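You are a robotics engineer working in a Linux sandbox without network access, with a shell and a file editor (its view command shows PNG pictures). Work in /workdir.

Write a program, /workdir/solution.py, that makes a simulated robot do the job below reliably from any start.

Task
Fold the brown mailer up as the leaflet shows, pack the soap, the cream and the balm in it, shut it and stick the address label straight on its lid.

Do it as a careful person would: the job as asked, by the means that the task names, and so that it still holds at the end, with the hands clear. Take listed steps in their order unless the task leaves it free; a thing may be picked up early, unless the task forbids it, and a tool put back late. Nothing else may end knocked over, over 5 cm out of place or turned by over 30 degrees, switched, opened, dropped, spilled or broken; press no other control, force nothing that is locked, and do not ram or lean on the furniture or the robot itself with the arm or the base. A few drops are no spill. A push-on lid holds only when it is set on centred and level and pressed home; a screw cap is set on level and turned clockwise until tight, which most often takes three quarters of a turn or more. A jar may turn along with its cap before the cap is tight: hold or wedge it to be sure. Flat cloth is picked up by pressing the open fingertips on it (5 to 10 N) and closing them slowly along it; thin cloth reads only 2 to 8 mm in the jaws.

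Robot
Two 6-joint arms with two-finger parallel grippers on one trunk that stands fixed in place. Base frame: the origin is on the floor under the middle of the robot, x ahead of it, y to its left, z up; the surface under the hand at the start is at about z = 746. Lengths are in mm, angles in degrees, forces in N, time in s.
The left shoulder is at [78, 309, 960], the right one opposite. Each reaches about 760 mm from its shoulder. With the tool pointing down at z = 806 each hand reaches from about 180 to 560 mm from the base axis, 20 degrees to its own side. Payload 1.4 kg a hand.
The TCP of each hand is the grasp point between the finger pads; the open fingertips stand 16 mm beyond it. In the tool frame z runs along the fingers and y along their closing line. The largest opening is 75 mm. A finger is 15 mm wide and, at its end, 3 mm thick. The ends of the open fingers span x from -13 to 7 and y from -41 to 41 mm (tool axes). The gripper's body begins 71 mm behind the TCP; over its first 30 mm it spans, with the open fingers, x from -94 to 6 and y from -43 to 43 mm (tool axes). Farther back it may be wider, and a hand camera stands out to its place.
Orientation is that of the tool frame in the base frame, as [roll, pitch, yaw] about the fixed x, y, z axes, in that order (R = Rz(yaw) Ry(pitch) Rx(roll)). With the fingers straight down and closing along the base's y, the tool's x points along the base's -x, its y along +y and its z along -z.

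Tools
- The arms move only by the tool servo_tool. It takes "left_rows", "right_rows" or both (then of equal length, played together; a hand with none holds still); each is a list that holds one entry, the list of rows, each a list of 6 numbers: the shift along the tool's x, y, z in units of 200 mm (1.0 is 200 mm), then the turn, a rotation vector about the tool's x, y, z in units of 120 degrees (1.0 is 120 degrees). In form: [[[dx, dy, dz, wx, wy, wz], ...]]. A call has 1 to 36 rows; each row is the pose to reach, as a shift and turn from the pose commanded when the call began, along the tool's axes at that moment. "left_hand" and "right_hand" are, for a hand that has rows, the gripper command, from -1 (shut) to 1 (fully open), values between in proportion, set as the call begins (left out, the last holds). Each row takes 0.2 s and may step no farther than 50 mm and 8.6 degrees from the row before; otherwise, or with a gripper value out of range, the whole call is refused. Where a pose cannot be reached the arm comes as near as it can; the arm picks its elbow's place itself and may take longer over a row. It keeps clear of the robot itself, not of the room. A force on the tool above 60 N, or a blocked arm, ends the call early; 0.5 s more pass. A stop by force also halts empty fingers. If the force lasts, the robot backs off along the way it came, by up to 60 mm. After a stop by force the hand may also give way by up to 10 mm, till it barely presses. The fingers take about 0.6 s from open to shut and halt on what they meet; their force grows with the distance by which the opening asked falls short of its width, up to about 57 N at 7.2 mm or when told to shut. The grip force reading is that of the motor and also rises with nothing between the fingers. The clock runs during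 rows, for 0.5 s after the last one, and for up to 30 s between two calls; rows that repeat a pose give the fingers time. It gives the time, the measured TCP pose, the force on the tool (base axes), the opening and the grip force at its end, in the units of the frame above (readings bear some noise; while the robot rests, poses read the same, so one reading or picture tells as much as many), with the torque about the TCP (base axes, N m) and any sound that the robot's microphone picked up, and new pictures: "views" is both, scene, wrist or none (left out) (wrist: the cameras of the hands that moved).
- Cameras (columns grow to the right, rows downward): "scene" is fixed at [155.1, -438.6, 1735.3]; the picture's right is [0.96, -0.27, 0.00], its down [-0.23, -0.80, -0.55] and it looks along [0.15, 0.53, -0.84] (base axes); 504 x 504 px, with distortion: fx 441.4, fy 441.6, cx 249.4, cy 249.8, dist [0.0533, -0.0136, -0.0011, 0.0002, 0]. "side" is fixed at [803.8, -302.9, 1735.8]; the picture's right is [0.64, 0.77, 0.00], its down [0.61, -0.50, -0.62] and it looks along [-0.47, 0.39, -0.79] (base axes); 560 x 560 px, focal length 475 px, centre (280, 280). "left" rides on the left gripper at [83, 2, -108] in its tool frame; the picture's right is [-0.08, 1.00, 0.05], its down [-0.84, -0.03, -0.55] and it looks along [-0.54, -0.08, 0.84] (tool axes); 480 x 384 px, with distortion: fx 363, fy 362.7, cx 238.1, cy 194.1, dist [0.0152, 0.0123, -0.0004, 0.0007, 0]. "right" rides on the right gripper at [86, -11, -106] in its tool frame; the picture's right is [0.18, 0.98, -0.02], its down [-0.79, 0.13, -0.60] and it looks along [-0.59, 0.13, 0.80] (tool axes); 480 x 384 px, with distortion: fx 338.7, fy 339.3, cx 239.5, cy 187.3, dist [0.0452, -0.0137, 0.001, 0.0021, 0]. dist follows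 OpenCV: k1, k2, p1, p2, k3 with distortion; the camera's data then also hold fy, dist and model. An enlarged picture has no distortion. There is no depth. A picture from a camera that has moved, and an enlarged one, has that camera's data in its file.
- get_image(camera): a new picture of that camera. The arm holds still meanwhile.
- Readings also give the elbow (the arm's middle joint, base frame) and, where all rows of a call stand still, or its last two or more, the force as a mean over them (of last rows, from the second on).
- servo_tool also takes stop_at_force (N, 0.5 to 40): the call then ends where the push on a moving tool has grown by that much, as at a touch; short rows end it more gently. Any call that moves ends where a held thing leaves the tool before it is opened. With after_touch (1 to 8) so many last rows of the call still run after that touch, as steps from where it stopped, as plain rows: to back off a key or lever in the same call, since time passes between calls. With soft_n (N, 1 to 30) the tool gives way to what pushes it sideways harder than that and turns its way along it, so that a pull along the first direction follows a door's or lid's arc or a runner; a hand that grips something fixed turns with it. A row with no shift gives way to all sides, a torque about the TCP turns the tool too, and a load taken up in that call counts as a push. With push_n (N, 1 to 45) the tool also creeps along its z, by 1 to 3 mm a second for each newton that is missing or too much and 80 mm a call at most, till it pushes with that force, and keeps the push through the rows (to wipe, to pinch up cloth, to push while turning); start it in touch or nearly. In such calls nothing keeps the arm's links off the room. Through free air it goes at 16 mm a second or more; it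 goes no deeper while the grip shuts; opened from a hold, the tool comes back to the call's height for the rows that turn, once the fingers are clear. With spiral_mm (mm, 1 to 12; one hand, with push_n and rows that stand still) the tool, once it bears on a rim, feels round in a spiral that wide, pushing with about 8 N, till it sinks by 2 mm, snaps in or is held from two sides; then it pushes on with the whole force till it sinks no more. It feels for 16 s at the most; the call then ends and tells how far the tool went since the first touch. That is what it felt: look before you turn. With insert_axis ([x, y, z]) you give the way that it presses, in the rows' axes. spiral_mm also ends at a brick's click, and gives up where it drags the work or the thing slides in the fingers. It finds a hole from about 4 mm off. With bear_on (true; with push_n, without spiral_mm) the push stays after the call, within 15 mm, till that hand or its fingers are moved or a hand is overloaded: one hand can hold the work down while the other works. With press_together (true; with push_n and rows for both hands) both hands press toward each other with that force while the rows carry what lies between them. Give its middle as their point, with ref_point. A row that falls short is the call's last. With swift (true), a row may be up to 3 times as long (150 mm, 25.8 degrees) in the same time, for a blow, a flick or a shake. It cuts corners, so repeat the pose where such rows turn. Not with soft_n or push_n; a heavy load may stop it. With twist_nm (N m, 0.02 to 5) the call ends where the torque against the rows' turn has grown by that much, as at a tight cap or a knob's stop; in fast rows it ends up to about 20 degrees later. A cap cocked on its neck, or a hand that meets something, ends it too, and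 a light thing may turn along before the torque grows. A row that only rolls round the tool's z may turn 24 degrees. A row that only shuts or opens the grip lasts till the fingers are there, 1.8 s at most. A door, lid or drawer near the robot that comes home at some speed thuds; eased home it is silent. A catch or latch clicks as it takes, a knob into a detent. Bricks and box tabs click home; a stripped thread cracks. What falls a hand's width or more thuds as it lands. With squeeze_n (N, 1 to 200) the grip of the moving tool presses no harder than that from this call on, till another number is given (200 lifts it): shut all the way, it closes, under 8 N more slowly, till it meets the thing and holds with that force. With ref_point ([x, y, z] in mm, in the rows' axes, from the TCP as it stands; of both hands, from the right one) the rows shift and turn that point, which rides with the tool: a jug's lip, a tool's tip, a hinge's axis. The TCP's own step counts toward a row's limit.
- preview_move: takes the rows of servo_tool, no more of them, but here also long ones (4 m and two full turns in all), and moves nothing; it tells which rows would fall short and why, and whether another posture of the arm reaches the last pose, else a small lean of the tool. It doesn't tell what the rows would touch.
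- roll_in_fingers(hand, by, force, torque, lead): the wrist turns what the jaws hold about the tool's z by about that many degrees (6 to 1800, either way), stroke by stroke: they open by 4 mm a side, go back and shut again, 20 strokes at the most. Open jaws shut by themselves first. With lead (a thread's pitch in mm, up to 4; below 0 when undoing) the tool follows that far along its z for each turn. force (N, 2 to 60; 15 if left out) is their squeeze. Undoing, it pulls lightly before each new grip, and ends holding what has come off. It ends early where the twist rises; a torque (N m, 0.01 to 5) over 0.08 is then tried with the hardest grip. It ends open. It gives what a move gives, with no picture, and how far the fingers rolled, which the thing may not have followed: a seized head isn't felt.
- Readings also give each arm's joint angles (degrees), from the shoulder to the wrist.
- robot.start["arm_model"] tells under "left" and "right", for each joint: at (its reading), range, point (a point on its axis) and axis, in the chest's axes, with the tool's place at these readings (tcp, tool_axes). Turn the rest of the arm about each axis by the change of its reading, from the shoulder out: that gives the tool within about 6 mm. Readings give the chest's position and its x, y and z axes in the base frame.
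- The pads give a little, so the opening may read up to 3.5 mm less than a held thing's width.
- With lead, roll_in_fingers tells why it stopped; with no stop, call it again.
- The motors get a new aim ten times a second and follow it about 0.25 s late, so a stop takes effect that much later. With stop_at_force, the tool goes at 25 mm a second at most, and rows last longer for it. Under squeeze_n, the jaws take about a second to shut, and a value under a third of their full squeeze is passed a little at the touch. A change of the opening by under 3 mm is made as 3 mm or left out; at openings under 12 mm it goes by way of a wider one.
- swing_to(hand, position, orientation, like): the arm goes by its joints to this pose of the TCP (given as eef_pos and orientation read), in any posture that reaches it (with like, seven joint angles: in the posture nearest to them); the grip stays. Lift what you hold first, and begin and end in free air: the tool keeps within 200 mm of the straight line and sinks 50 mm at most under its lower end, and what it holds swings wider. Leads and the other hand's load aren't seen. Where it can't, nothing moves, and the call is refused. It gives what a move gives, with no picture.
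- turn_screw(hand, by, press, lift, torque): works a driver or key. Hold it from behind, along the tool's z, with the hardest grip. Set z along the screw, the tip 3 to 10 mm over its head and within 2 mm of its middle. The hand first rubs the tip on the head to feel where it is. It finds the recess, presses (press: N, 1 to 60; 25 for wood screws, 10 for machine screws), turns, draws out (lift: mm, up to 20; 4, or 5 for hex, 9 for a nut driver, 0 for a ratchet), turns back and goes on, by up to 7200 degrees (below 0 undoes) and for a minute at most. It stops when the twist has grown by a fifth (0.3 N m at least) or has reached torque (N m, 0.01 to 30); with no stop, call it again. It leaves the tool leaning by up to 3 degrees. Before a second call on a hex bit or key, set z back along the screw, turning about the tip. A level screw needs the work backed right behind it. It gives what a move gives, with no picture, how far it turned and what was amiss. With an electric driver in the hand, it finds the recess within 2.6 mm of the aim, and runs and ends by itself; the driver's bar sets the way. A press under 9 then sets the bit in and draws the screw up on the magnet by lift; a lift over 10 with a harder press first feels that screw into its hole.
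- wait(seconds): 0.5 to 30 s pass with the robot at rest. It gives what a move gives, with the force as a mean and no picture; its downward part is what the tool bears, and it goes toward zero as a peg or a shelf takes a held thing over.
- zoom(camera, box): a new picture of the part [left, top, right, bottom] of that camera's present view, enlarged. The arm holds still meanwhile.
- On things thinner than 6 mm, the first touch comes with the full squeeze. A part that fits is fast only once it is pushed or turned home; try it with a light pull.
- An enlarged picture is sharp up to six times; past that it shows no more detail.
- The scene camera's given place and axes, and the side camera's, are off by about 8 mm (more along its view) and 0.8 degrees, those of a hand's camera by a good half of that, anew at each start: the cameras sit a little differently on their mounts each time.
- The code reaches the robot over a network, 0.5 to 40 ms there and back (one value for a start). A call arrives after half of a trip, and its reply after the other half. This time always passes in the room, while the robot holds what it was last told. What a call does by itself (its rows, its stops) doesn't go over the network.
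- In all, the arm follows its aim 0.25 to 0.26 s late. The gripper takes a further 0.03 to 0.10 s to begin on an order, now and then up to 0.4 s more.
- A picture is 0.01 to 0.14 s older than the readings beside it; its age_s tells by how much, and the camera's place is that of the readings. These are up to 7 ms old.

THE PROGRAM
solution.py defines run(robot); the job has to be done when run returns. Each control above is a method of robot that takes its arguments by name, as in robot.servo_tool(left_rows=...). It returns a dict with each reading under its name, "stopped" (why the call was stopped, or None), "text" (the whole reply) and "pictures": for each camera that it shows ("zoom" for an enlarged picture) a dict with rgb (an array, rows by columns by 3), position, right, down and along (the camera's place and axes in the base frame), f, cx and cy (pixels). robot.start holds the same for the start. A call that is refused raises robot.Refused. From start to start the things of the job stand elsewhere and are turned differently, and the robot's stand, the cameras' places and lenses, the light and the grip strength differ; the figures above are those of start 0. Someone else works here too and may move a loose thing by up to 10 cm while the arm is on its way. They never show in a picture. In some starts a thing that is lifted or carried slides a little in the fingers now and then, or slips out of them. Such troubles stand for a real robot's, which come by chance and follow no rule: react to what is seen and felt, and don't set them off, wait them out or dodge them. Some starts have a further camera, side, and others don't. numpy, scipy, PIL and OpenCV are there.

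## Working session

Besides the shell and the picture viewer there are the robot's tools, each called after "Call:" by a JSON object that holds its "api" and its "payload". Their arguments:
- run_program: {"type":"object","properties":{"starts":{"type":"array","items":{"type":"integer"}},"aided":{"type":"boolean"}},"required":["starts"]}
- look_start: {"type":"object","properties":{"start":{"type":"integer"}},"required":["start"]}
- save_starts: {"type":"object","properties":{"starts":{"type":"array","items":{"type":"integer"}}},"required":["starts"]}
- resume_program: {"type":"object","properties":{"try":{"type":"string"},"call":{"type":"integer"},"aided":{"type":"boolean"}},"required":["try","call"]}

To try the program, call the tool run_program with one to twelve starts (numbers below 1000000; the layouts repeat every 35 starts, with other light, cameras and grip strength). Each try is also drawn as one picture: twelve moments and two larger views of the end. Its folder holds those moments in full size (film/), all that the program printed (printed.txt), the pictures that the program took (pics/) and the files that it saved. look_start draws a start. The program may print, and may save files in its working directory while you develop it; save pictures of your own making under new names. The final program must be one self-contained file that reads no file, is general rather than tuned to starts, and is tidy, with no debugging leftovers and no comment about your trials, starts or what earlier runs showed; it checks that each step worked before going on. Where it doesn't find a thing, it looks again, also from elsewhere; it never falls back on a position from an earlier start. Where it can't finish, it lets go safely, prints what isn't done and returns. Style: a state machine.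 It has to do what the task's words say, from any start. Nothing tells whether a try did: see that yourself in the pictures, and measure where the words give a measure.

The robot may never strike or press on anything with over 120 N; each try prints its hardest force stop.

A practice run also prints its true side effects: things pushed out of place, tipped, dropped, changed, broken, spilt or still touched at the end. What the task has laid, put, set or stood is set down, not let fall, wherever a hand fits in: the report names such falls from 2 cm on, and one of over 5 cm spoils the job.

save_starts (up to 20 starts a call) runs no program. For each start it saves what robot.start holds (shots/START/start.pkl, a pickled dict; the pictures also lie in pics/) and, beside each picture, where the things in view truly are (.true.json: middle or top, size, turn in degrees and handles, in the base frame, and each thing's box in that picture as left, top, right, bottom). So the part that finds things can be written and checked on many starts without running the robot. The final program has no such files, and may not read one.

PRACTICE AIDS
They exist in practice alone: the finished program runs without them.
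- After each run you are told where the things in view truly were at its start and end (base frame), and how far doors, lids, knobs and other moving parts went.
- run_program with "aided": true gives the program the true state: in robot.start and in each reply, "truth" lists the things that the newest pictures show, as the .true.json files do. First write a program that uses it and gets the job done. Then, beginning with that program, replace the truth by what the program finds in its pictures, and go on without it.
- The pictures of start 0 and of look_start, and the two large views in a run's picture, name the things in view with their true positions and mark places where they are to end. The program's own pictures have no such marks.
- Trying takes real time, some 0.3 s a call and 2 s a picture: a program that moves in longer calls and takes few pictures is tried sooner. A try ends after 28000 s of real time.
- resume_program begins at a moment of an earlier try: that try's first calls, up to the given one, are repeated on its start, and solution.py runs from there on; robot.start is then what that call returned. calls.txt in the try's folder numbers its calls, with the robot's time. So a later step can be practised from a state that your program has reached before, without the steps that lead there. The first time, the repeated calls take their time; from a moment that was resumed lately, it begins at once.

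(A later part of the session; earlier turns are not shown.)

```bash
cd /workdir && cat src/c_rig.py src/d_plan.py
```

```text
from b_card import *  # DEV


# ---------------------------------------------------------------- the arms
# The work frame has the base's axes, with z = 0 on the table top.

TIP = vec(0, 0, 16)
FRICTION = vec(0.15, 0.39, 0.18, 0.14, 0.24, 0.23)
BACKLASH = 0.13
STIFFNESS = vec(78, 78, 74, 14, 14, 11)
# Errors of an arm: joint zeros, joint scales, sag of the wrist, stand, camera mount.
ERROR_MEAN = np.r_[0, 0.6, 0.4, 0, 0, 0, -0.2, 0, -0.4, 0, -0.2, 0, 0.4, 0.1, 0.2, 0.13,
                   0, 0, 0, 0, -0.9, 0, np.zeros(6)]
ERROR_SIGMA = np.r_[1.2, 1.2, 1.2, 2.5, 2.5, 2.5, 0.3, 0.8, 0.6, 0.7, 0.5, 0.2, 0.3, 0.3, 0.1, 0.1,
                    20, 20, 12, 0.4, 0.5, 1.0, 5, 4, 5, 0.4, 0.4, 0.4]
# Half the thickness of the shut fingers along the tool's z.
FINGER_Z, FINGER_HALF = vec(-63, -53, -12, 16), vec(23.3, 23.3, 6.3, 1.9)


class Failure(Exception):
    """A step that cannot be finished."""


def tool_pose(tip, pointing, front):
    """Tool pose with the fingertips at tip, the fingers along pointing and the camera toward front."""
    z = unit(np.asarray(pointing, float))
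    y = unit(np.cross(z, front))
    return tip_pose(tip, np.c_[np.cross(y, z), y, z])


def tip_pose(tip, r):
    return frame(r, np.asarray(tip, float) - r @ TIP)


def shifted(t, d):
    return frame(t[:3, :3], t[:3, 3] + d)


def reading(reply, hand):
    turn = Rotation.from_euler("xyz", reply[hand + "_orientation"], degrees=True)
    return frame(turn.as_matrix(), reply[hand + "_eef_pos"])


class Arm:
    """One arm: what it reads, what it was last told, and where its tool truly is."""

    def __init__(self, start, hand, table):
        self.hand, self.chain = hand, Chain(start, hand)
        self.stand = frame(p=(0, 0, -table))
        self.errors = ERROR_MEAN.copy()
        self.aim = reading(start, hand)
        self.mount = inv(self.aim) @ View(start["pictures"][hand]).pose
        self.way, self.push = np.zeros(6), np.zeros(3)
        self.sights, self.outline = [], None
        self.q, self.slack = self.chain.at, 0.0
        self.read(start)
        self.wanted = self.q

    def read(self, reply):
        seed = np.array(reply[self.hand + "_joint angles"], float)[JOINTS]
        q = self.chain.solve(reading(reply, self.hand), seed)[0]
        self.slack = np.clip(self.slack + (q[0] - self.q[0]) / BACKLASH, -1, 1)
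        self.q = q
        self.opening = reply[self.hand + "_grip_width"]
        self.force = np.array(reply.get(self.hand + "_mean force", reply[self.hand + "_contact_force"]), float)

    def true_pose(self, q, slack, errors=None):
        e = self.errors if errors is None else errors
        tool, points, axes = self.chain.links(q)
        load = (np.cross(apply(tool, vec(-44, 0, -115)) - points[3:5], -0.011 * EZ) * axes[3:5]).sum(1)
        dq = e[:6] + e[6:12] * (q - vec(20, 50, 70, 45, 90, 0)) / 100
        dq[0] -= BACKLASH * slack
        dq[3:5] += e[12:14] * load + e[14:16] * np.tanh(load / 0.1)
        return self.foot(e) @ self.chain.links(q + dq)[0]

    def foot(self, errors):
        """The robot's base frame in the work frame, as this arm finds it."""
        root = self.chain.points[0]
        return self.stand @ frame(rotvec(errors[19:22]), errors[16:19] + root) @ frame(p=-root)

    @property
    def pose(self):
        return self.true_pose(self.q, self.slack)

    @property
    def tip(self):
        return apply(self.pose, TIP)

    @property
    def goal(self):
        return self.true_pose(self.wanted, self.way[0])

    def eye(self, errors=None):
        e = self.errors if errors is None else errors
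        return self.mount @ frame(rotvec(e[25:28]), e[22:25])

    def posture(self, poses):
        """Nearly exact joint readings for many true tool poses, and the places of the arm's joints."""
        foot = self.foot(self.errors)
        q, joints = self.chain.posture(inv(foot) @ np.asarray(poses))
        return q - self.errors[:6], apply(foot, joints)

    def joints(self, pose, slack=0.0):
        exact = self.posture(pose)[0]
        q = np.clip(exact, self.chain.low, self.chain.high)
        for _ in range(2):
            q = q + wrap(exact - self.posture(self.true_pose(q, slack))[0])
        return q

    def rows(self, path, pushes):
        """Rows for true tool poses, led so that the soft joints overcome their friction and exert the pushes."""
        aims = [self.aim]
        for pose, push in zip(path, pushes):
            q = self.joints(pose, self.way[0])
            if self.chain.margin(q) < -3:
                raise Failure(f"the {self.hand} hand cannot reach its next pose")
            way = np.clip(self.way + (q - self.wanted) / 0.12, -1, 1)
            q[0] += BACKLASH * (way[0] - self.way[0])
            self.wanted, self.way = q, way
            self.push = np.array(push, float)
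            tool, points, axes = self.chain.links(q)
            lead = FRICTION * way + np.degrees(np.cross(axes, apply(tool, TIP) - points) @ push / 1000 / STIFFNESS)
            aim = self.chain.links(np.clip(q + lead, self.chain.low + 1, self.chain.high - 1))[0]
            step = gap(aims[-1], aim)
            excess = max(np.linalg.norm(step[:3]) / 49.5, np.linalg.norm(step[3:]) / 8.5)
            aims.append(aim if excess <= 1 else blend(aims[-1], aim, 1 / excess))
        back, self.aim = inv(aims.pop(0)), aims[-1]
        return [[float(v) for v in np.r_[d[:3, 3] / 200, logrot(d[:3, :3]) / 120]] for d in (back @ a for a in aims)]

    def restart(self):
        """After a call that ended early the command lies where the tool is."""
        self.aim, self.wanted, self.way = self.chain.links(self.q)[0], self.q, np.zeros(6)
        self.push = np.zeros(3)

    def view(self, picture):
        """The hand camera's picture, with its true pose and with the fingers masked."""
        view = View(picture)
        view.pose = self.pose @ self.eye()
        for s in (1, -1):
            for rim in ([(7, 16), (-7, 16), (7, -12), (-34, -12)], [(7, -12), (-34, -12), (7, -66), (-96, -50)]):
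                corners = [(x, s * (self.opening / 2 + k * np.interp(z - 13 * (z < -20), FINGER_Z, FINGER_HALF)), z)
                           for x, z in rim for k in (0, 1)] + [(7, s * (self.opening / 2 + 23.3), -53)] * (rim[0][1] < 0)
                hull = cv2.convexHull(np.round(view.project(np.array(corners), self.eye())).astype(np.int32))
                cv2.fillConvexPoly(view.free, hull, 0)
        body = [(x, y, z) for x in (7, -96) for y in (-62, 62) for z in (-60, -80)]
        cv2.fillConvexPoly(view.free, cv2.convexHull(view.project(np.array(body), self.eye()).astype(np.int32)), 0)
        view.free = cv2.erode(view.free, np.ones((7, 7) if self.outline else (31, 31)))
        return view

    def trace_fingers(self, views):
        """Find the outline of the shut fingers in pictures with different backgrounds."""
        view = views[0]
        light = cv2.GaussianBlur(np.median([v.layers[..., 0] for v in views], axis=0), (0, 0), 0.8)
        z = np.r_[np.arange(12, -10, -2.0), np.arange(-16, -48, -3.0)]
        half = np.interp(z, FINGER_Z, FINGER_HALF)
        places = np.vstack([np.c_[0 * z + 6.3, s * half, z] for s in (1, -1)] + [[6.1, 0, 15.6]] * 6)
        outward = np.vstack([np.tile(s * EY, (len(z), 1)) for s in (1, -1)] + [unit(EX + EZ)] * 6)
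        px = view.project(places, self.mount)
        across = unit(view.project(places + outward, self.mount) - px)
        shifts = np.stack(np.meshgrid(np.arange(-30, 31), np.arange(-30, 31)), -1).reshape(-1, 1, 2)
        contrast = sample(light, px + shifts + 2 * across) - sample(light, px + shifts - 2 * across)
        px = px + shifts[np.argmax(contrast.sum(1))]
        offsets = np.arange(-9, 9.1, 0.5)
        rise = np.gradient(np.exp(sample(light, px[:, None] + offsets[:, None] * across[:, None])), axis=1)
        offset, _ = peaks(offsets, rise / rise.max(), 8)
        self.outline = (view, places, across, px + offset[:, None] * across)

    def calibrate(self):
        """Fit the arm's errors to the camera poses that were measured against the blank."""
        def residual(e):
            parts = [root @ gap(seen, inv(place) @ self.true_pose(q, slack, e) @ self.eye(e))
                     for q, slack, place, seen, root in self.sights]
            if self.outline:
                view, places, across, found = self.outline
                parts.append(((view.project(places, self.eye(e)) - found) * across).sum(1) / 3)
            return np.concatenate(parts + [(e - ERROR_MEAN) / ERROR_SIGMA])

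        count = 6 * len(self.sights)
        for _ in range(2):
            r = residual(self.errors)
            jac = np.stack([(residual(self.errors + d) - r) / 0.01 for d in 0.01 * np.eye(len(ERROR_MEAN))], 1)
            w = np.ones(len(r))
            for _ in range(8):
                step = -np.linalg.solve(jac.T @ (jac * w[:, None]), jac.T @ (w * r))
                misfit = ((r + jac @ step)[:count].reshape(-1, 6) ** 2).mean(1)
                w[:count] = np.repeat(1 / (1 + misfit / 3), 6)
            self.errors = self.errors + step
        return misfit


def steps_between(a, b, shift, turn):
    d = gap(a, b)
    return max(1, math.ceil(np.linalg.norm(d[:3]) / shift), math.ceil(np.linalg.norm(d[3:]) / turn))


def through(start, poses, speed):
    """Row poses along straight lines through the given poses, at about speed mm/s."""
    path = []
    for a, b in zip([start] + list(poses), poses):
        n = steps_between(a, b, min(0.2 * speed, 42), 7.0)
        at_tip = frame(p=TIP)
        path += [blend(a @ at_tip, b @ at_tip, (i + 1) / n) @ inv(at_tip) for i in range(n)]
    return path


class Rig:
    """Both arms and the cameras, moved and read in the work frame."""

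    def __init__(self, robot):
        self.robot = robot
        start = robot.start
        self.table = start["chest position"][2] - 210
        self.arms = {h: Arm(start, h, self.table) for h in HANDS}
        self.fixed = {c: View(p) for c, p in start["pictures"].items() if c not in HANDS}
        for view in self.fixed.values():
            view.pose = shifted(view.pose, -self.table * EZ)
        self.heard = ""

    def call(self, tool, **args):
        reply = getattr(self.robot, tool)(**args)
        if "left_eef_pos" in reply:
            for arm in self.arms.values():
                arm.read(reply)
        self.heard += " ".join(str(v) for k, v in reply.items() if "sound" in k or "heard" in k)
        trace(self, tool, args, reply)  # TRACE
        return reply

    def play(self, paths, grips=None, pushes=None, **options):
        """Run row poses for one or both hands. Returns False where the call ended early."""
        count = max(len(p) for p in paths.values())
        paths = {h: p + p[-1:] * (count - len(p)) for h, p in paths.items()}
        pushes = {h: list((pushes or {}).get(h, [np.zeros(3)])) for h in paths}
        pushes = {h: p + p[-1:] * (count - len(p)) for h, p in pushes.items()}
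        for first in range(0, count, 36):
            part = slice(first, first + 36)
            args = {h + "_rows": [self.arms[h].rows(p[part], pushes[h][part])] for h, p in paths.items()}
            for h, width in (grips or {}).items():
                args[h + "_hand"] = float(np.clip(width / 37.5 - 1, -1, 1))
            reply = self.call("servo_tool", **args, **options)
            short = any("out of reach" in key for key in reply)
            for h in paths:
                if reply["stopped"] or short:
                    self.arms[h].restart()
                elif abs(self.arms[h].way[0]) == 1:
                    self.arms[h].slack = self.arms[h].way[0]
            if reply["stopped"] or short:
                return False
        return True

    def line(self, hand, poses, speed=100, grip=None, push=(0, 0, 0), **options):
        path = through(self.arms[hand].goal, poses, speed)
        return self.play({hand: path}, None if grip is None else {hand: grip}, {hand: [vec(*push)]}, **options)

    def press(self, hand, push, rows=3):
        arm = self.arms[hand]
        return self.play({hand: [arm.goal] * rows}, None, {hand: np.linspace(arm.push, push, rows + 1)[1:]})

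    def grip(self, hand, width, rows=3, **options):
        return self.play({hand: [self.arms[hand].goal] * rows}, {hand: width}, **options)

    def sweep(self, hand, a, b):
        """Row poses from a to b: the fingertips go straight while the wrist turns the way its joints allow."""
        arm = self.arms[hand]
        qa, qb = arm.joints(a), arm.joints(b)
        pa, pb = apply(a, TIP), apply(b, TIP)
        n = steps_between(a, b, 40, 7.0)
        while True:
            path = [tip_pose(pa + s * (pb - pa), arm.true_pose(qa + s * (qb - qa), 0.0)[:3, :3])
                    for s in np.arange(1, n + 1) / n]
            if arm.chain.margin(arm.posture(path)[0]).min() < 1:
                path = [arm.true_pose(qa + s * (qb - qa), 0.0) for s in np.arange(1, n + 1) / n]
            if all(steps_between(p, q, 44, 7.6) == 1 for p, q in zip([a] + path, path)):
                return path
            n += 1 + n // 10

    def picture(self, camera):
        picture = self.call("get_image", camera=camera)["pictures"][camera]
        if camera in HANDS:
            return self.arms[camera].view(picture)
        view = View(picture)
        view.pose = self.fixed[camera].pose
        return view

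    def close_up(self, camera, points):
        """An enlarged picture from a fixed camera that takes in these points."""
        whole = self.fixed[camera]
        px = whole.project(points, whole.pose)
        size = np.array(whole.rgb.shape[1::-1])
        half = np.clip(0.5 * np.ptp(px, axis=0).max() + 6, size.min() / 12, size.min() / 2)
        middle = np.clip(0.5 * (px.min(0) + px.max(0)), half, size - half)
        box = [int(round(v)) for v in np.r_[middle - half, middle + half]]
        view = View(self.call("zoom", camera=camera, box=box)["pictures"]["zoom"])
        view.pose = whole.pose
        return view
from c_rig import *  # DEV


# ---------------------------------------------------------------- room to move

def hand_spheres(opening):
    """Spheres (x, y, z, radius) in tool axes that fill the gripper and its camera."""
    spheres = []
    for z in (14.5, 11.5, 8.5, 5.5, 2, -2, -7, -13, -21, -31, -42, -53):
        r = np.interp(z, FINGER_Z, FINGER_HALF) / 2
        back = np.interp(z, (-53, -46, -33, 16), (-95, -73, -53, -6))
        for x in np.linspace(6.5 - r, back + 1.3 * r, 2 + int((6.5 - back) / (8 + 2 * r))):
            spheres += [(x, s * (opening / 2 + r), z, r + 0.5) for s in (1, -1)]
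    reach = max(39, opening / 2 + 24) - 11
    spheres += [(x, y, -74, 14) for x in np.linspace(-4, -85, 4) for y in np.linspace(-reach, reach, 4)]
    spheres += [(-44, 0, z, 30) for z in (-105, -135)] + [(-80, 0, -98, 17), (84, 0, -120, 21)]
    spheres += [(x, 0, -120, 9) for x in (-5, 15, 35, 55)]
    return np.array(spheres, float)


LINK_BLEND = np.array([np.eye(5)[i] * (1 - s) + np.eye(5)[i + 1] * s for i in (0, 1) for s in np.arange(0, 1, 0.2)]
                      + list(np.eye(5)[2:]))
LINK_RADII = vec(48, 38, 38, 38, 48, 52, 42, 38, 38, 38, 44, 38, 42)


def body_spheres(arm, poses, opening=0.0):
    """Centres (pose, sphere, 3) and radii of the whole arm at these tool poses, and its joints' margins."""
    poses = np.asarray(poses)
    q, joints = arm.posture(poses)
    hand = hand_spheres(opening)
    centres = hand[:, :3] @ np.swapaxes(poses[..., :3, :3], -1, -2) + poses[..., None, :3, 3]
    return np.concatenate([centres, LINK_BLEND @ joints], -2), np.r_[hand[:, 3], LINK_RADII], arm.chain.margin(q)


def box_distance(points, place, half):
    d = np.abs(apply(inv(place), points)) - half
    return np.linalg.norm(np.maximum(d, 0), axis=-1) + np.minimum(d.max(-1), 0)


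def sphere_gap(a, ra, b, rb):
    """Least gap between two sets of spheres; leading axes broadcast."""
    a, b = a.astype(np.float32), b.astype(np.float32)
    d2 = (a * a).sum(-1)[..., :, None] + (b * b).sum(-1)[..., None, :] - 2 * a @ np.swapaxes(b, -1, -2)
    return (np.sqrt(np.maximum(d2, 0)) - (ra[:, None] + rb).astype(np.float32)).min((-1, -2))


def card_distance(points, place, angles, skip=()):
    """Distance of points from the mailer's panels."""
    best = np.full(points.shape[:-1], 90.0)
    for name, t in folded(angles).items():
        if name not in skip:
            p = apply(inv(place @ t), points)
            above = np.maximum(np.abs(p[..., 2] - MID) - MID, 0)
            near = above < best
            beside = PANELS[name].outside(p[near][:, :2])
            best[near] = np.minimum(best[near], np.where(above[near] > 0, np.hypot(above[near], np.maximum(beside, 0)),
                                                         np.maximum(beside, -6)))
    return best


def leaning(heading, tilt, spin):
    """Tool axes with the wrist leant by tilt toward heading and the camera toward about spin (degrees)."""
    return rot(rot(EZ, heading) @ EY, tilt) @ rot(EZ, spin + 180) @ DOWN


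def all_leanings():
    turns = []
    for tilt in range(0, 101, 11):
        count = max(1, round(32 * math.sin(math.radians(tilt))))
        turns += [leaning(360 * i / count, tilt, spin) for i in range(count) for spin in range(0, 360, 18)]
    return np.array(turns)


LEANINGS = all_leanings()


def poses_at(points, turns, spot=TIP):
    """Tool poses with these axes that bring the tool's spot to the points."""
    poses = np.tile(np.eye(4), (len(turns), 1, 1))
    poses[:, :3, :3], poses[:, :3, 3] = turns, points - turns @ spot
    return poses


def turn_between(a, b):
    """Angles (degrees) between each of the axes a and each of the axes b."""
    return np.degrees(np.arccos(np.clip((a.reshape(-1, 9) @ b.reshape(-1, 9).T - 1) / 2, -1, 1)))
```

```bash
cd /workdir && cat src/e_survey.py src/f_moves.py src/z_dev.py exp/e8.py; cat tools/bm tools/n
```

```text
from d_plan import *  # DEV


# ---------------------------------------------------------------- the bench

def other(hand):
    return HANDS[1 - HANDS.index(hand)]


class Bench:
    """What is known of the table, and the moves that any step may use."""

    def __init__(self, robot):
        self.rig = Rig(robot)
        self.arms = self.rig.arms
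        self.place = None
        self.angles = {}
        self.obstacles = {}

    def boxes(self):
        """Place and half sizes of all that the hands keep clear of, the robot's own plate included."""
        left, right = (apply(arm.foot(arm.errors), arm.chain.points[0]) for arm in self.arms.values())
        x, y, z = (left + right) / 2
        turn = math.degrees(math.atan2(right[0] - left[0], left[1] - right[1]))
        return [(placed(x, y, turn, z - 74), vec(112, 424, 30)), *self.obstacles.values()]

    def room(self, hand, poses, opening=0.0, floor=0.0, card=True):
        """Per pose, the least room (mm) to the table, the things on it, the other arm and the joints' ends."""
        centres, radii, margin = body_spheres(self.arms[hand], poses, opening)
        mate = self.arms[other(hand)]
        theirs, their_radii, _ = body_spheres(mate, mate.pose, mate.opening)
        free = centres[..., 2] - floor
        for place, half in self.boxes():
            free = np.minimum(free, box_distance(centres, place, half))
        if card and self.place is not None:
            free = np.minimum(free, card_distance(centres, self.place, self.angles))
        return np.minimum(np.minimum((free - radii).min(-1), 6 * margin),
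                          sphere_gap(centres, radii, theirs, their_radii) - 8)

    def route(self, hand, target, opening):
        """Row poses through free air to the target; it goes over or round what is in the way."""
        arm = self.arms[hand]
        start = arm.goal
        need = min(12.0, self.room(hand, [start, target], opening).min() - 1.5)
        home = apply(arm.stand, arm.chain.points[0]) * vec(1, 1.15, 0) + 240 * EX
        best = (-1e9, None)
        for height, draw in ((0, 0), (50, 0), (100, 0), (160, 0), (100, 0.5), (220, 0), (160, 1), (250, 0.5),
                             (290, 0), (250, 1)):
            stops = [start] + [shifted(p, EZ * max(0, height - apply(p, TIP)[2])) for p in (start, target)] + [target]
            if draw:
                stops[2:2] = [shifted(p, draw * (home - p[:3, 3]) * vec(1, 1, 0)) for p in stops[1:3]]
            stops = [start] + [self.within_reach(hand, p) for p in stops[1:-1]] + [target]
            path = [p for a, b in zip(stops, stops[1:]) if np.abs(gap(a, b)).max() > 0.05
                    for p in self.rig.sweep(hand, a, b)] or [target]
            fine = [blend(a, b, s) for a, b in zip([start] + path, path) for s in (0.25, 0.5, 0.75, 1)]
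            room = self.room(hand, fine, opening).min()
            if room >= need:
                return path
            if room > best[0]:
                best = (room, path)
        if best[0] < min(need, 0) - 3:
            raise Failure(f"there is no free way for the {hand} hand")
        return best[1]

    def within_reach(self, hand, pose):
        arm = self.arms[hand]
        for _ in range(6):
            q = arm.posture(pose)[0]
            if q[2] > 0:
                break
            pose = shifted(pose, 25 * unit((apply(arm.stand, arm.chain.points[0]) - pose[:3, 3]) * vec(1, 1, 0)))
        if arm.chain.margin(q) > 3:
            return pose
        return arm.true_pose(np.clip(q, arm.chain.low + 3, arm.chain.high - 3), 0.0)

    def go(self, hand, target, grip=None, then=(), speed=60):
        """Travel to the target, then on along straight lines through the poses in then."""
        opening = max(self.arms[hand].opening, grip or 0)
        for _ in range(3):
            path = self.route(hand, target, opening)
            if then:
                path += [target] + through(target, then, speed)
            if self.rig.play({hand: path}, None if grip is None else {hand: grip}):
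                return
        raise Failure(f"the {hand} hand was stopped on its way")

    def rest_pose(self, hand):
        return self.arms[hand].true_pose(vec(-35, -8, 112, 68, 90, 0), 0.0)

    def park(self, *hands):
        self.rig.play({h: self.route(h, self.rest_pose(h), self.arms[h].opening) for h in hands},
                      {h: 0 for h in hands})

    def find_blank(self):
        """Place the flat blank by the fixed cameras, and those cameras by the blank."""
        found = {}
        for camera in self.rig.fixed:
            view = self.rig.picture(camera)
            ahead = placed(400, 0, 0)
            place, _ = search_blank(view, inv(ahead) @ view.pose, (200, 300), np.arange(-180, 180, 3), 5)
            place = ahead @ place
            view = self.rig.close_up(camera, apply(place, cut_edges({})[0] * 1.08))
            place = place @ search_blank(view, inv(place) @ view.pose, (24, 24), np.arange(-4, 4.1), 2)[0]
            seen, _, good, share = fit_camera(view, inv(place) @ view.pose, {}, [25, 25, 15, 1, 1, 2],
                                              [6, 4, 3, 2, 1.5, 1.2])
            note("blank", camera, good, share, place[:2, 3])  # TRACE
            if good > 130 and share > 0.35:
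                found[camera] = (good, place, seen)
        if not found:
            return False
        self.place = max(found.values(), key=lambda f: f[0])[1]
        for camera, (_, _, seen) in found.items():
            self.rig.fixed[camera].pose = self.place @ seen
        self.trusted = list(found)
        return True

    def sight_blank(self, hand, view, wide):
        """Measure the hand camera's pose against the flat blank and keep it for the arm's calibration."""
        arm = self.arms[hand]
        pose = inv(self.place) @ view.pose
        if wide:
            pose = inv(search_blank(view, pose, (70, 70), np.arange(-10.5, 10.6, 1.5), 3)[0]) @ pose
        seen, info, good, share = fit_camera(view, pose, {}, [30, 30, 30, 5, 5, 5], [8, 6, 4, 3, 2, 1.5, 1.2])
        note("sight", hand, good, share, gap(inv(self.place) @ arm.pose, seen @ inv(arm.eye())))  # TRACE
        if good < 60 or share < 0.62:
            return not wide and self.sight_blank(hand, view, True)
        spread = 3 * np.linalg.inv(info + 1e-6 * np.eye(6)) + np.diag([0.3] * 3 + [0.05] * 3) ** 2
        arm.sights.append((arm.q, arm.slack, self.place, seen, np.linalg.cholesky(np.linalg.inv(spread)).T))
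        return True

    def calibrate(self, hand):
        """Look at the blank from many sides, to learn where this hand truly is."""
        arm, s = self.arms[hand], SIGN[hand]
        views = []
        for x, y, z, heading, tilt, spin in (
                (-20, 90, 190, 0, 0, 180), (0, 110, 140, 90, 20, 120), (30, 130, 100, 90, 10, 75),
                (60, 120, 80, 80, 40, 170), (-30, 150, 80, 90, 50, 215), (-20, 60, 90, 100, 40, 270),
                (-50, 0, 110, 180, 35, 260), (20, -40, 120, 0, 0, 225), (-60, -70, 100, 270, 15, 170),
                (-60, 40, 90, 190, 40, 90), (110, 60, 110, 180, 25, 100), (60, 40, 100, 20, 20, 165),
                (-80, 80, 75, 0, 15, 190)):
            tip = self.place[:3, 3] + vec(x, s * y, z)
            options = [tip_pose(tip, leaning(s * heading, tilt * k, s * (180 + (spin - 180) * k)))
                       for k in (1, 0.85, 0.7, 0.5, 0.3)] + [tip_pose(tip, leaning(s * 150, 25, s * 170))]
            usable = np.flatnonzero(self.room(hand, options) > 20)
            if not len(usable):
                continue
            self.go(hand, options[usable[0]])
            views.append(self.rig.picture(hand))
            if len(views) in (3, 8):
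                arm.trace_fingers(views)
            if self.sight_blank(hand, views[-1], len(arm.sights) < 5):
                misfit = arm.calibrate()
        if len(arm.sights) < 6 or np.median(misfit) > 4:
            raise Failure(f"the {hand} hand's camera does not make out the blank")
        note("calibrated", hand, misfit, arm.errors)  # TRACE
from e_survey import *  # DEV


# ---------------------------------------------------------------- planned moves

class Stop:
    """A place for the fingertips, on a face with this normal, while the mailer has these angles."""

    def __init__(self, point, normal, angles, skip=()):
        self.point, self.normal, self.angles, self.skip = point, normal, angles, skip

    def poses(self, turns, spot=TIP):
        reach = np.abs(self.normal @ turns) @ vec(6.1, 1.9, 0)
        return poses_at(self.point + reach[:, None] * self.normal, turns, spot)


class Mover(Bench):
    """Moves whose hand orientation is chosen by the room there is."""

    def strain(self, hand, poses, angles, opening=0.0, skip=(), mate=True):
        """Per pose: 0 with ample room, 1 where the arm just touches something or a joint is at its end."""
        arm, poses = self.arms[hand], np.asarray(poses)
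        q = arm.posture(poses)[0]
        cost = np.maximum((18 - arm.chain.margin(q)) / 14, (34 - q[:, 2]) / 22)
        near = np.flatnonzero(cost < 1)
        if not len(near):
            return cost
        centres, radii, _ = body_spheres(arm, poses[near], opening)
        want = np.full(len(radii), 20.0)
        spheres = hand_spheres(opening)
        want[:len(spheres)] = np.clip(0.2 * np.hypot(spheres[:, 0], spheres[:, 2] - TIP[2]), 0, 20)
        free = centres[..., 2].copy()
        low = free - radii < 250
        lying = [n for n, t in folded(angles).items() if t[2, 2] > 0.999 and t[2, 3] < 1]
        free[low] = np.minimum(free[low], card_distance(centres[low], self.place, angles, lying + list(skip)))
        for place, half in self.boxes():
            free = np.minimum(free, box_distance(centres, place, half) - 4)
        lack = ((want - free + radii) / (want + 2.5)).max(-1)
        if mate:
            theirs = self.arms[other(hand)]
            there, their_radii, _ = body_spheres(theirs, theirs.goal, theirs.opening)
            big, bigger = radii > 3, their_radii > 3
            apart = sphere_gap(centres[:, big], radii[big], there[bigger], their_radii[bigger])
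            lack = np.maximum(lack, (40 - apart) / 26)
        cost[near] = np.maximum(cost[near], lack)
        return np.maximum(cost, 0)

    def plan(self, hand, stops, liking=None, opening=0.0, spot=TIP, turns=None, mate=True):
        """One tool pose per stop, with much room and little turning from one to the next."""
        turns = self.place[:3, :3] @ (LEANINGS if turns is None else turns)
        extra = np.zeros(len(turns)) if liking is None else liking(turns)
        trail, total = [], None
        for stop in stops:
            poses = stop.poses(turns, spot)
            strain = self.strain(hand, poses, stop.angles, opening, stop.skip, mate)
            good = np.flatnonzero(strain < 1)
            if not len(good):
                raise Failure(f"the {hand} hand has no room for its move")
            q = self.arms[hand].posture(poses[good])[0]
            cost, before = strain[good] ** 2 / (1.1 - strain[good]) + extra[good], None
            if trail:
                turn = turn_between(turns[good], trail[-1][0][:, :3, :3])
                step = turn / 150 + (turn / 50) ** 2 + 1e3 * (turn > 36)
                step += total + 1e3 * (np.abs(q[:, None, 5] - trail[-1][1][:, 5]) > 70)
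                before = step.argmin(1)
                cost = cost + step.min(1)
            total = cost
            trail.append((poses[good], q, before, strain[good]))
        if total.min() > 1e3:
            raise Failure(f"the {hand} hand has no room for its move")
        i, path, worst = total.argmin(), [], []
        for poses, _, before, strain in trail[::-1]:
            path.append(poses[i])
            worst.append(strain[i])  # TRACE
            i = None if before is None else before[i]
        note("plan", hand, [lean_of(inv(self.place) @ p) for p in path[::-1]], np.array(worst[::-1]))  # TRACE
        return path[::-1]

    def choose(self, hand, options, stages, mate=True):
        """The option whose poses have most room. Each stage is (pose of an option, angles, opening)."""
        strains = np.array([self.strain(hand, [pose(*o) for _, o in options], angles, opening, mate=mate)
                            for pose, angles, opening in stages])
        worst = strains.max(0)
        best = np.argmin(worst ** 2 + 0.2 * strains.mean(0) + 5 * (worst >= 1) + [cost for cost, _ in options])
        note("choose", hand, options[best][1], strains[:, best])  # TRACE
        if worst[best] >= 1.3:
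            raise Failure(f"the {hand} hand has no room for its move")
        return options[best][1]

    def panel(self, name, angles=None):
        return self.place @ folded(self.angles if angles is None else angles)[name]

    def face(self, panel, point, angles=None):
        """Where a point of a panel lies, and the normal of the panel's inner face."""
        t = self.panel(panel, angles)
        return apply(t, point), t[:3, 2]

    def hold(self, hand, u, v, force, shapes=()):
        """Press the mailer on the table with shut fingers, clear of the shapes that it is to take."""
        stop = Stop(*self.face("bottom", (u, v, THICK)), self.angles)
        turns = self.place[:3, :3] @ LEANINGS[LEANINGS[:, 2, 2] < -0.7]
        poses = stop.poses(turns)
        strain = np.max([self.strain(hand, poses, a, mate=False) for a in [self.angles, *shapes]], 0)
        centres, radii, _ = body_spheres(self.arms[hand], poses)
        across = (radii - SIGN[hand] * (apply(inv(self.place), centres)[..., 1] - v)).max(1)
        cost = 3 * strain ** 2 + across / 60 + 2 * (1 + turns[:, 2, 2])
        pose = poses[cost.argmin()]
        note("hold", hand, lean_of(inv(self.place) @ pose), strain[cost.argmin()])  # TRACE
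        if strain[cost.argmin()] >= 1:
            raise Failure(f"the {hand} hand has no room to hold the mailer")
        self.go(hand, shifted(pose, 20 * EZ), 0, [pose], 40)
        self.rig.press(hand, -force * EZ)

    def lift_off(self, hand, height=25):
        self.rig.press(hand, np.zeros(3), 2)
        self.rig.line(hand, [shifted(self.arms[hand].goal, height * EZ)], 60)

# ---------------------------------------------------------------- development only
import pickle, base64, zlib, time, traceback
np.set_printoptions(precision=1, suppress=True, linewidth=250)
DEV = dict(calls=0, log=[], notes=[], truth=None, clock=0)
def note(*a):
    DEV['notes'].append('[%d %.0fs] ' % (DEV['calls'], DEV['clock']) + ' '.join('%.2f' % x if isinstance(x, float) else str(x) for x in a))
def trace(rig, tool, args, reply):
    DEV['calls'] += 1
    DEV['clock'] = reply.get('clock', DEV['clock'])
    if 'truth' in reply: DEV['truth'] = reply['truth']
    odd = {k: v for k, v in reply.items() if v and not any(w in k for w in ('text', 'clock', 'stops so', 'stopped in', '_eef', '_orient', 'force', '_torque', '_grip', 'joint', 'elbow', 'chest', 'truth', 'pictures'))}
    if odd and tool not in ('zoom',): note('!!', odd)
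    job = DEV.get('job')
    DEV['log'].append(dict(n=DEV['calls'], tool=tool, reply=reply, pose={h: a.pose for h, a in rig.arms.items()}, goal={h: a.goal for h, a in rig.arms.items()},
        aim={h: a.aim for h, a in rig.arms.items()}, eye={h: a.eye() for h, a in rig.arms.items()}, q={h: (a.q, a.slack, a.opening) for h, a in rig.arms.items()}, fixed={c: v.pose for c, v in rig.fixed.items()},
        place=getattr(job, 'place', None), angles=dict(getattr(job, 'angles', {})), wall=time.time()))
def tr(*names):
    out = []
    for t in DEV['truth'] or []:
        n = t['name'].replace('brown mailer ', '').replace(' wall', '').replace('left ', 'L').replace('right ', 'R')
        if 'now' in t and 'mailer' in t['name'] and (abs(t['now']) > 1 or n in names): out.append('%s=%.0f' % (n, t['now']))
        if n == 'brown mailer': out.append('box%s yaw%.0f tilt%s' % ([int(v) for v in t['centre']], t['yaw'] + 90, t['tilt']))
    return 'TRUE ' + ' '.join(out)
def lean_of(p):
    z = -p[:3, 2]; heading = math.degrees(math.atan2(z[1], z[0])); tilt = math.degrees(math.acos(np.clip(z[2], -1, 1)))
    x = rot(rot(EZ, heading) @ EY, -tilt) @ p[:3, 0]
    return '%.0f/%.0f/%.0f' % (heading, tilt, math.degrees(math.atan2(x[1], x[0])))
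def true_angles():
    return {t['name'][13:].replace(' wall', '').replace('lid wing', 'wing').replace('tuck flap', 'tuck').replace('lid tuck', 'tuck'): t['now'] for t in DEV['truth'] or [] if 'now' in t and 'mailer' in t['name']}
def true_place(job):
    for t in DEV['truth'] or []:
        if t['name'] == 'brown mailer': return placed(*t['centre'][:2], t['yaw'] + 90)
def st(job, tag, h, spot=TIP):
    a = job.arms[h]; m = inv(job.place)
    note(tag, h[0], 'at', apply(m @ a.pose, spot), 'err', apply(m @ a.pose, spot) - apply(m @ a.goal, spot), 'F', a.force, 'w', a.opening, tr())
def _freeze(o):
    if isinstance(o, View):
        return ('@View', {k: (v.shape if k == 'rgb' else v) for k, v in o.__dict__.items() if k not in ('layers', 'free')})
    if isinstance(o, dict): return {k: _freeze(v) for k, v in o.items()}
    if isinstance(o, (list, tuple)): return type(o)(_freeze(v) for v in o)
    if globals().get(type(o).__name__) is type(o) and hasattr(o, '__dict__'):
        return ('@' + type(o).__name__, {k: _freeze(v) for k, v in o.__dict__.items() if k != 'robot'})
    return o
def _thaw(o):
    if isinstance(o, tuple) and len(o) == 2 and isinstance(o[0], str) and o[0][0] == '@':
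        c = globals()[o[0][1:]]; x = c.__new__(c); x.__dict__.update({k: _thaw(v) for k, v in o[1].items()})
        if c is View: x.rgb = np.zeros(x.rgb, np.uint8)
        return x
    if isinstance(o, dict): return {k: _thaw(v) for k, v in o.items()}
    if isinstance(o, (list, tuple)): return type(o)(_thaw(v) for v in o)
    return o
def checkpoint(job, name):
    pickle.dump((DEV['calls'], _freeze(job.__dict__)), open('ck_%d.pkl' % DEV['calls'], 'wb'))
    note('== CHECKPOINT', name, tr())
def revive(cls, robot):
    if not CHECKPOINT:
        job = cls(robot)
    else:
        DEV['calls'], d = pickle.loads(zlib.decompress(base64.b64decode(CHECKPOINT)))
        job = cls.__new__(cls); job.__dict__.update(_thaw(d)); job.rig.robot = robot; job.arms = job.rig.arms
    DEV['job'] = job
    for a in job.arms.values(): a.__dict__.setdefault('push', np.zeros(3))
    job.obstacles.pop('stand', None)
    return job
def snap(job, size=190, cams=('scene', 'side'), at=(30, 0, 40)):
    for c in cams:
        if c in job.rig.fixed: job.rig.close_up(c, apply(job.place, np.array(at) + size * np.r_[np.eye(3)[:2], -np.eye(3)[:2]]))
def run(robot):
    t = time.time()
    try:
        main(robot)
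    except Exception:
        note(traceback.format_exc()); print(traceback.format_exc()[-500:])
    note('wall %.0f cpu %.0f' % (time.time() - t, time.process_time()))
    open('notes.txt', 'w').write('\n'.join(DEV['notes']) + '\n')
    pickle.dump(DEV['log'], open('log.pkl', 'wb'))
def fork(E, way, w, tilt, lean, y=0, z=0, depth=0, corner=0):
    R=rot(EX,-tilt)@rot(EY,lean)@leaning(0,0,180 if way>0 else 0)
    return E@frame(R,vec(0,y,z)-R@vec(6.2*corner,way*w/2,16-depth))
def main(robot):
    job=revive(Mover,robot); rig=job.rig
    M=job.place; h='left'; w=50; u=28; way=1; spot=vec(0,way*w/2,16)
    def A(o,t): return {'left outer':o,'left top':t,'left inner':t}
    def E(o=0,t=0,u=u): return job.panel('left inner',A(o,t))@placed(u,INNER_END,0)
    n=M[:3,1]
    def P(y,z,tilt): return fork(E(0,0,-2),way,w,tilt,0,y,z+1.9*math.sin(math.radians(tilt)))
    def T(a): return M@hinge(vec(-DEPTH,0,MID),EY,-a)@inv(M)
    psi,beta=job.choose(h,[(abs(p-60)/200+abs(b)/100,(p,b)) for p in range(40,91,10) for b in (-10,0,10,20,30)],[(lambda p,b,a=a:T(a)@fork(E(0,p/2),way,3,90,b,depth=24),{},3) for a in (0,20,40,65)],mate=False)
    def G(o,t): return fork(E(o,t),way,3,90,beta,depth=24)
    arm=job.arms[h]
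    def level(t):
        rig.press(h,-3*EZ,2); return apply(arm.pose,spot)[2]-apply(arm.goal,spot)[2]+.3
    job.go(h,P(5,22,12),grip=w,then=[P(5,0,12)],speed=40); z=level(12)
    rig.play({h:[P(y,z+.6,12) for y in (5,5,3,1,-.5,-.5)]+[P(-.5,z,12)]*4+[P(-.5,z+k,12) for k in (3,6,9,12,12)]},None,{h:[0*n]*3+[-n]+[-2*n]*2+[-2.5*n-4*EZ]*2+[-4.5*n-EZ]*2+[-4.5*n+.3*EZ]}); st(job,'up',h,spot)
    rig.line(h,[P(6,11,12),P(6,8,45),P(6,0,45)],50); z=level(45)
    rig.play({h:[P(y,z,45) for y in (6,4,2,0,-2,-4,-6,-7)]},None,{h:[0*n,-n,-2*n-.3*EZ]}); st(job,'wedge',h,spot)
    rig.line(h,[fork(E(8,4,0),way,w,68,0,depth=14),fork(E(18,7,0),way,w,88,beta,depth=24),fork(E(18,7),way,w,88,beta,depth=24)],40); st(job,'under',h,spot)
    rig.play({h:[fork(E(18,7),way,x,90,beta,depth=24) for x in (34,18,3,3)]},{h:0}); st(job,'grip',h)
    assert job.arms[h].opening>1 or 'MOCK' in globals()
    rig.line(h,[G(18*(1-s),7+s*(psi/2-7)) for s in (.25,.5,.75,1)],50); st(job,'bent',h)
    checkpoint(job,'bent')
    job.lift_off('right',12)
    job.hold('right',-88,-45,18,[{'bottom':65,'front':65}]); st(job,'hold','right')
    for a0,a1 in ((0,20),(20,45),(45,65)):
        rig.line(h,[T(a)@G(0,psi/2) for a in np.arange(a0+5,a1+1,5)],60); st(job,a1,h)
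    snap(job,230); rig.call('wait',seconds=5); st(job,'waited',h)
    rig.line(h,[T(a)@G(0,psi/2) for a in np.arange(60,24,-5)],60); st(job,25,h)
    rig.grip(h,30); Q=job.arms[h].goal; rig.line(h,[Q@frame(p=(0,0,-50))]); st(job,'released',h)
    snap(job,230)
    checkpoint(job,'tipped')
#!/bin/sh
# build + mock: tools/bm exp runs/../ck.pkl [start]
cd /workdir; python3 tools/build.py exp/$1.py ${2:+runs/$2} && python3 tools/mock.py ${3:-31} | cut -c1-220 | grep -v " at \[\|^ *[~^]*$" | tail -${4:-14}
#!/bin/sh
cd /workdir; grep -v "^ *[~^]*$" $(tools/last)/notes.txt | sed 's/TRUE //; s/  */ /g' | cut -c1-${1:-230}
```

```bash
cd /workdir; cat tools/ctx.py tools/mock.py tools/build.py; sed -n 1,60p tools/show.py
cat > tools/t10.py <<'E'
from ctx import *
g,job=ctx('030_start31/ck_85.pkl'); globals().update(g)
job.angles={'front':30}
h='right'
turns=job.place[:3,:3]@LEANINGS[LEANINGS[:,2,2]<-0.35]
for u in (-15,-25,-35):
  for v in (-45,-60,-75):
    stop=Stop(*job.face('bottom',(u,v,THICK)),job.angles); poses=stop.poses(turns)
    s=np.max([job.strain(h,poses,{'front':30,'back':b},mate=False) for b in (100,120,140)],0)
    i=np.argsort(s)[:3]; print(u,v,[(lean_of(poses[k]),round(s[k],2)) for k in i])
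E
cd tools && time python3 t10.py
```

```text
"""ctx(ck) -> namespace of the dev build and a revived job (no robot)"""
import sys,glob,pickle,zlib,base64
def ctx(ck,cls='Mover',extra=''):
    s='\n'.join(l for f in sorted(glob.glob('/workdir/src/[a-z]_*.py')) for l in open(f).read().split('\n') if not l.endswith('# DEV'))
    g={'__name__':'sol'}; exec(compile(s+'\n'+extra,'all.py','exec'),g); open('/tmp/all.py','w').write(s)
    g['CHECKPOINT']=base64.b64encode(zlib.compress(open('/workdir/runs/'+ck,'rb').read()))
    return g,g['revive'](g[cls],None)
"""dry run of solution.py with an ideal fake robot (no physics); pictures are those of the start"""
import sys,pickle,os,numpy as np
from scipy.spatial.transform import Rotation
g={'__name__':'sol'}; exec(compile(open('/workdir/solution.py').read(),'solution.py','exec'),g)
class R:
    Refused=RuntimeError
    def __init__(s,n):
        s.start=pickle.load(open(f'/workdir/shots/{n}/start.pkl','rb')); s.r={k:v for k,v in s.start.items() if k not in('pictures','arm_model')}; s.r['pictures']={}; s.first=True
    def servo_tool(s,**k):
        job=g['DEV']['job']; n=0
        for h,a in job.arms.items():
            if s.first: s.r[h+'_grip_width']=a.opening
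            if h+'_rows' in k:
                rows=np.array(k[h+'_rows'][0]); n=len(rows); assert n<=36
                rows=np.r_[np.zeros((1,6)),rows]; m=3 if k.get('swift') else 1
                assert np.linalg.norm(np.diff(rows[:,:3],axis=0),axis=1).max()*200<=50*m,'step'
                Q=Rotation.from_rotvec(rows[:,3:]*120,degrees=True); assert np.degrees((Q[:-1].inv()*Q[1:]).magnitude().max())<=8.6*m,'turn'
            s.r[h+'_eef_pos']=list(a.aim[:3,3]); s.r[h+'_orientation']=list(Rotation.from_matrix(a.aim[:3,:3]).as_euler('xyz',degrees=True))
            s.r[h+'_joint angles']=list(np.insert(a.wanted,2,0))
            if h+'_hand' in k: s.r[h+'_grip_width']=37.5*(k[h+'_hand']+1)
        s.first=False; s.r['clock']+=.2*n+.55
        return dict(s.r)
    def wait(s,seconds): return dict(s.r)
    def get_image(s,camera): return dict(stopped=None,pictures={camera:s.start['pictures'][camera]})
    def zoom(s,camera,box): return dict(stopped=None,pictures={'zoom':s.start['pictures'][camera]})
os.makedirs('/tmp/mock',exist_ok=True); os.chdir('/tmp/mock')
g['MOCK']=True
g['run'](R(int(sys.argv[1]) if len(sys.argv)>1 else 0)); print(open('notes.txt').read())
"""build.py exp/NAME.py [checkpoint.pkl] -> solution.py (development build)"""
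import sys,glob,base64,zlib
parts=[open(f).read() for f in sorted(glob.glob('/workdir/src/[a-z]_*.py'))]
s='\n'.join(l for p in parts for l in p.split('\n') if not l.endswith('# DEV'))
ck=base64.b64encode(zlib.compress(open(sys.argv[2],'rb').read())).decode() if len(sys.argv)>2 else ''
s+='\nCHECKPOINT = %r\n'%ck+open(sys.argv[1]).read()
compile(s,'solution.py','exec')
open('/workdir/solution.py','w').write(s)
"""show.py [run] [-c cols] [-s scale] [-n from to] [-k cams]: contact sheet of a run's pictures"""
import sys,glob,pickle,cv2,numpy as np,argparse
sys.path.insert(0,'/workdir/tools')
from sheet import sheet
p=argparse.ArgumentParser(); p.add_argument('run',nargs='?'); p.add_argument('-c',type=int,default=3); p.add_argument('-s',type=int,default=420); p.add_argument('-n',type=int,nargs=2,default=(0,99999)); p.add_argument('-i',type=int,nargs='*'); p.add_argument('-k',default='')
a=p.parse_args()
run=sorted(glob.glob('/workdir/runs/'+(a.run or '')+'*'))[-1]
ims=[]
for e in pickle.load(open(run+'/log.pkl','rb')):
    for c,pic in e['reply'].get('pictures',{}).items():
        if a.n[0]<=e['n']<=a.n[1] and (not a.k or c in a.k) and (not a.i or e['n'] in a.i):
            im=pic['rgb']; k=a.s/im.shape[1]; im=cv2.resize((255*np.clip(im/np.percentile(im,99.5),0,1)**.75).astype(np.uint8),None,fx=k,fy=k,interpolation=cv2.INTER_AREA if k<1 else cv2.INTER_CUBIC)
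            cv2.putText(im,'%d %s'%(e['n'],c),(4,16),0,.5,(0,255,255),1); ims.append(im)
print(run,len(ims)); sheet(ims,min(a.c,len(ims)),'/workdir/view/a.png')
-15 -45 [('147/44/-0', np.float64(1.0)), ('-161/66/-126', np.float64(1.0)), ('-124/66/180', np.float64(1.01))]
-15 -60 [('-124/66/-144', np.float64(1.0)), ('-0/33/180', np.float64(1.01)), ('-0/22/90', np.float64(1.01))]
-15 -75 [('82/44/-54', np.float64(1.01)), ('161/66/108', np.float64(1.01)), ('21/33/144', np.float64(1.01))]
-25 -45 [('-62/66/54', np.float64(1.0)), ('-50/66/-162', np.float64(1.0)), ('111/55/162', np.float64(1.01))]
-25 -60 [('180/11/-18', np.float64(1.0)), ('-65/44/72', np.float64(1.01)), ('82/44/-36', np.float64(1.01))]
-25 -75 [('-112/66/162', np.float64(0.94)), ('42/33/162', np.float64(1.01)), ('-138/55/-72', np.float64(1.01))]
-35 -45 [('-87/66/-36', np.float64(1.0)), ('98/44/126', np.float64(1.01)), ('-74/66/-54', np.float64(1.01))]
-35 -60 [('42/33/162', np.float64(1.01)), ('-148/33/-18', np.float64(1.02)), ('-150/22/-18', np.float64(1.02))]
-35 -75 [('-147/44/-72', np.float64(1.0)), ('-0/44/90', np.float64(1.0)), ('21/33/-144', np.float64(1.0))]
real	0m2.765s
user	0m4.595s
sys	0m0.344s
```

```bash
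cd /workdir && python3 - <<'E'
s=open('src/f_moves.py').read()
s=s.replace("""        near = np.flatnonzero(cost < 1)
        if not len(near):""","""        near = np.flatnonzero(cost < 1)
        cost[cost >= 1] += 3
        if not len(near):""")
open('src/f_moves.py','w').write(s)
E
cat > tools/t10.py <<'E'
from ctx import *
g,job=ctx('030_start31/ck_85.pkl'); globals().update(g)
job.angles={'front':30}
h='right'
turns=job.place[:3,:3]@LEANINGS[LEANINGS[:,2,2]<-0.35]
for u,v in ((-25,-85),(-35,-85),(-25,-110),(-20,-130),(-10,-150),(10,-155)):
    stop=Stop(*job.face('bottom',(u,v,THICK)),job.angles); poses=stop.poses(turns)
    s=np.max([job.strain(h,poses,{'front':30,'back':b},mate=False) for b in (100,120,140)],0)
    i=np.argsort(s)[:3]; print(u,v,[(lean_of(poses[k]),'%.2f'%s[k]) for k in i])
turns=job.place[:3,:3]@LEANINGS
h='left'
for name,A in (('tip22',{'bottom':22,'front':22}),('tip32',{'bottom':32,'front':32}),('b48',{'back':48}),('b65',{'back':65}),('b80',{'back':80})):
  for w in (0,25,40):
    out=[]
    for u,v in ((125,80),(135,80),(150,80),(135,50)):
      a=dict(A,**{'left wing':w}); p,n=job.face('lid',(u,v,0),a); poses=Stop(p,-n,a).poses(turns)
      s=job.strain(h,poses,a,mate=False); k=s.argmin(); out.append('%s %.2f'%(lean_of(poses[k]),s[k]))
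    print(name,w,out)
E
cd tools && time python3 t10.py
```

```text
-25 -85 [('-112/66/162', '0.76'), ('-112/66/180', '0.93'), ('-125/55/144', '1.08')]
-35 -85 [('-112/66/162', '0.76'), ('-112/66/180', '0.91'), ('-99/66/180', '0.93')]
-25 -110 [('-111/55/162', '0.40'), ('-98/44/144', '0.43'), ('-97/55/180', '0.45')]
-20 -130 [('-125/55/180', '0.00'), ('-111/55/180', '0.00'), ('-111/55/162', '0.00')]
-10 -150 [('-111/55/-162', '0.00'), ('-111/55/180', '0.00'), ('-111/55/162', '0.00')]
10 -155 [('-83/55/-144', '0.00'), ('-83/55/-162', '0.00'), ('-111/55/162', '0.00')]
tip22 0 ['90/88/-162 0.92', '90/88/-144 1.66', '90/88/-144 1.41', '90/88/-162 1.96']
tip22 25 ['90/88/180 0.77', '90/88/-162 0.75', '90/88/-162 0.74', '90/88/-162 1.88']
tip22 40 ['90/88/180 0.77', '90/88/-162 0.75', '90/88/-162 0.74', '90/88/-162 1.88']
tip32 0 ['90/88/-144 0.94', '90/88/-144 1.12', '90/88/-144 1.24', '90/88/-162 1.57']
tip32 25 ['90/88/-162 0.69', '90/88/-162 0.71', '90/88/-162 0.72', '90/88/-162 1.26']
tip32 40 ['90/88/-162 0.69', '90/88/-162 0.71', '90/88/-162 0.72', '90/88/-162 1.26']
b48 0 ['90/88/180 0.94', '81/77/-162 1.23', '81/77/-144 1.14', '81/77/180 1.53']
b48 25 ['81/77/162 0.67', '81/77/162 0.67', '81/77/162 0.67', '81/77/-162 1.10']
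b48 40 ['81/77/162 0.61', '81/77/162 0.61', '81/77/162 0.61', '81/77/-162 1.10']
b65 0 ['74/66/-162 0.70', '74/66/-162 0.71', '81/77/-162 0.72', '74/66/-162 0.88']
b65 25 ['81/77/162 0.51', '81/77/162 0.51', '81/77/162 0.51', '74/66/-162 0.68']
b65 40 ['74/66/144 0.50', '74/66/144 0.50', '81/77/162 0.50', '74/66/-162 0.68']
b80 0 ['69/55/-162 0.42', '74/66/-162 0.43', '74/66/162 0.43', '74/66/180 0.49']
b80 25 ['69/55/-126 0.38', '69/55/-126 0.38', '69/55/-126 0.38', '69/55/-162 0.42']
b80 40 ['69/55/126 0.38', '69/55/-126 0.38', '69/55/-126 0.38', '69/55/-162 0.42']
real	0m7.156s
user	0m12.978s
sys	0m0.837s
```

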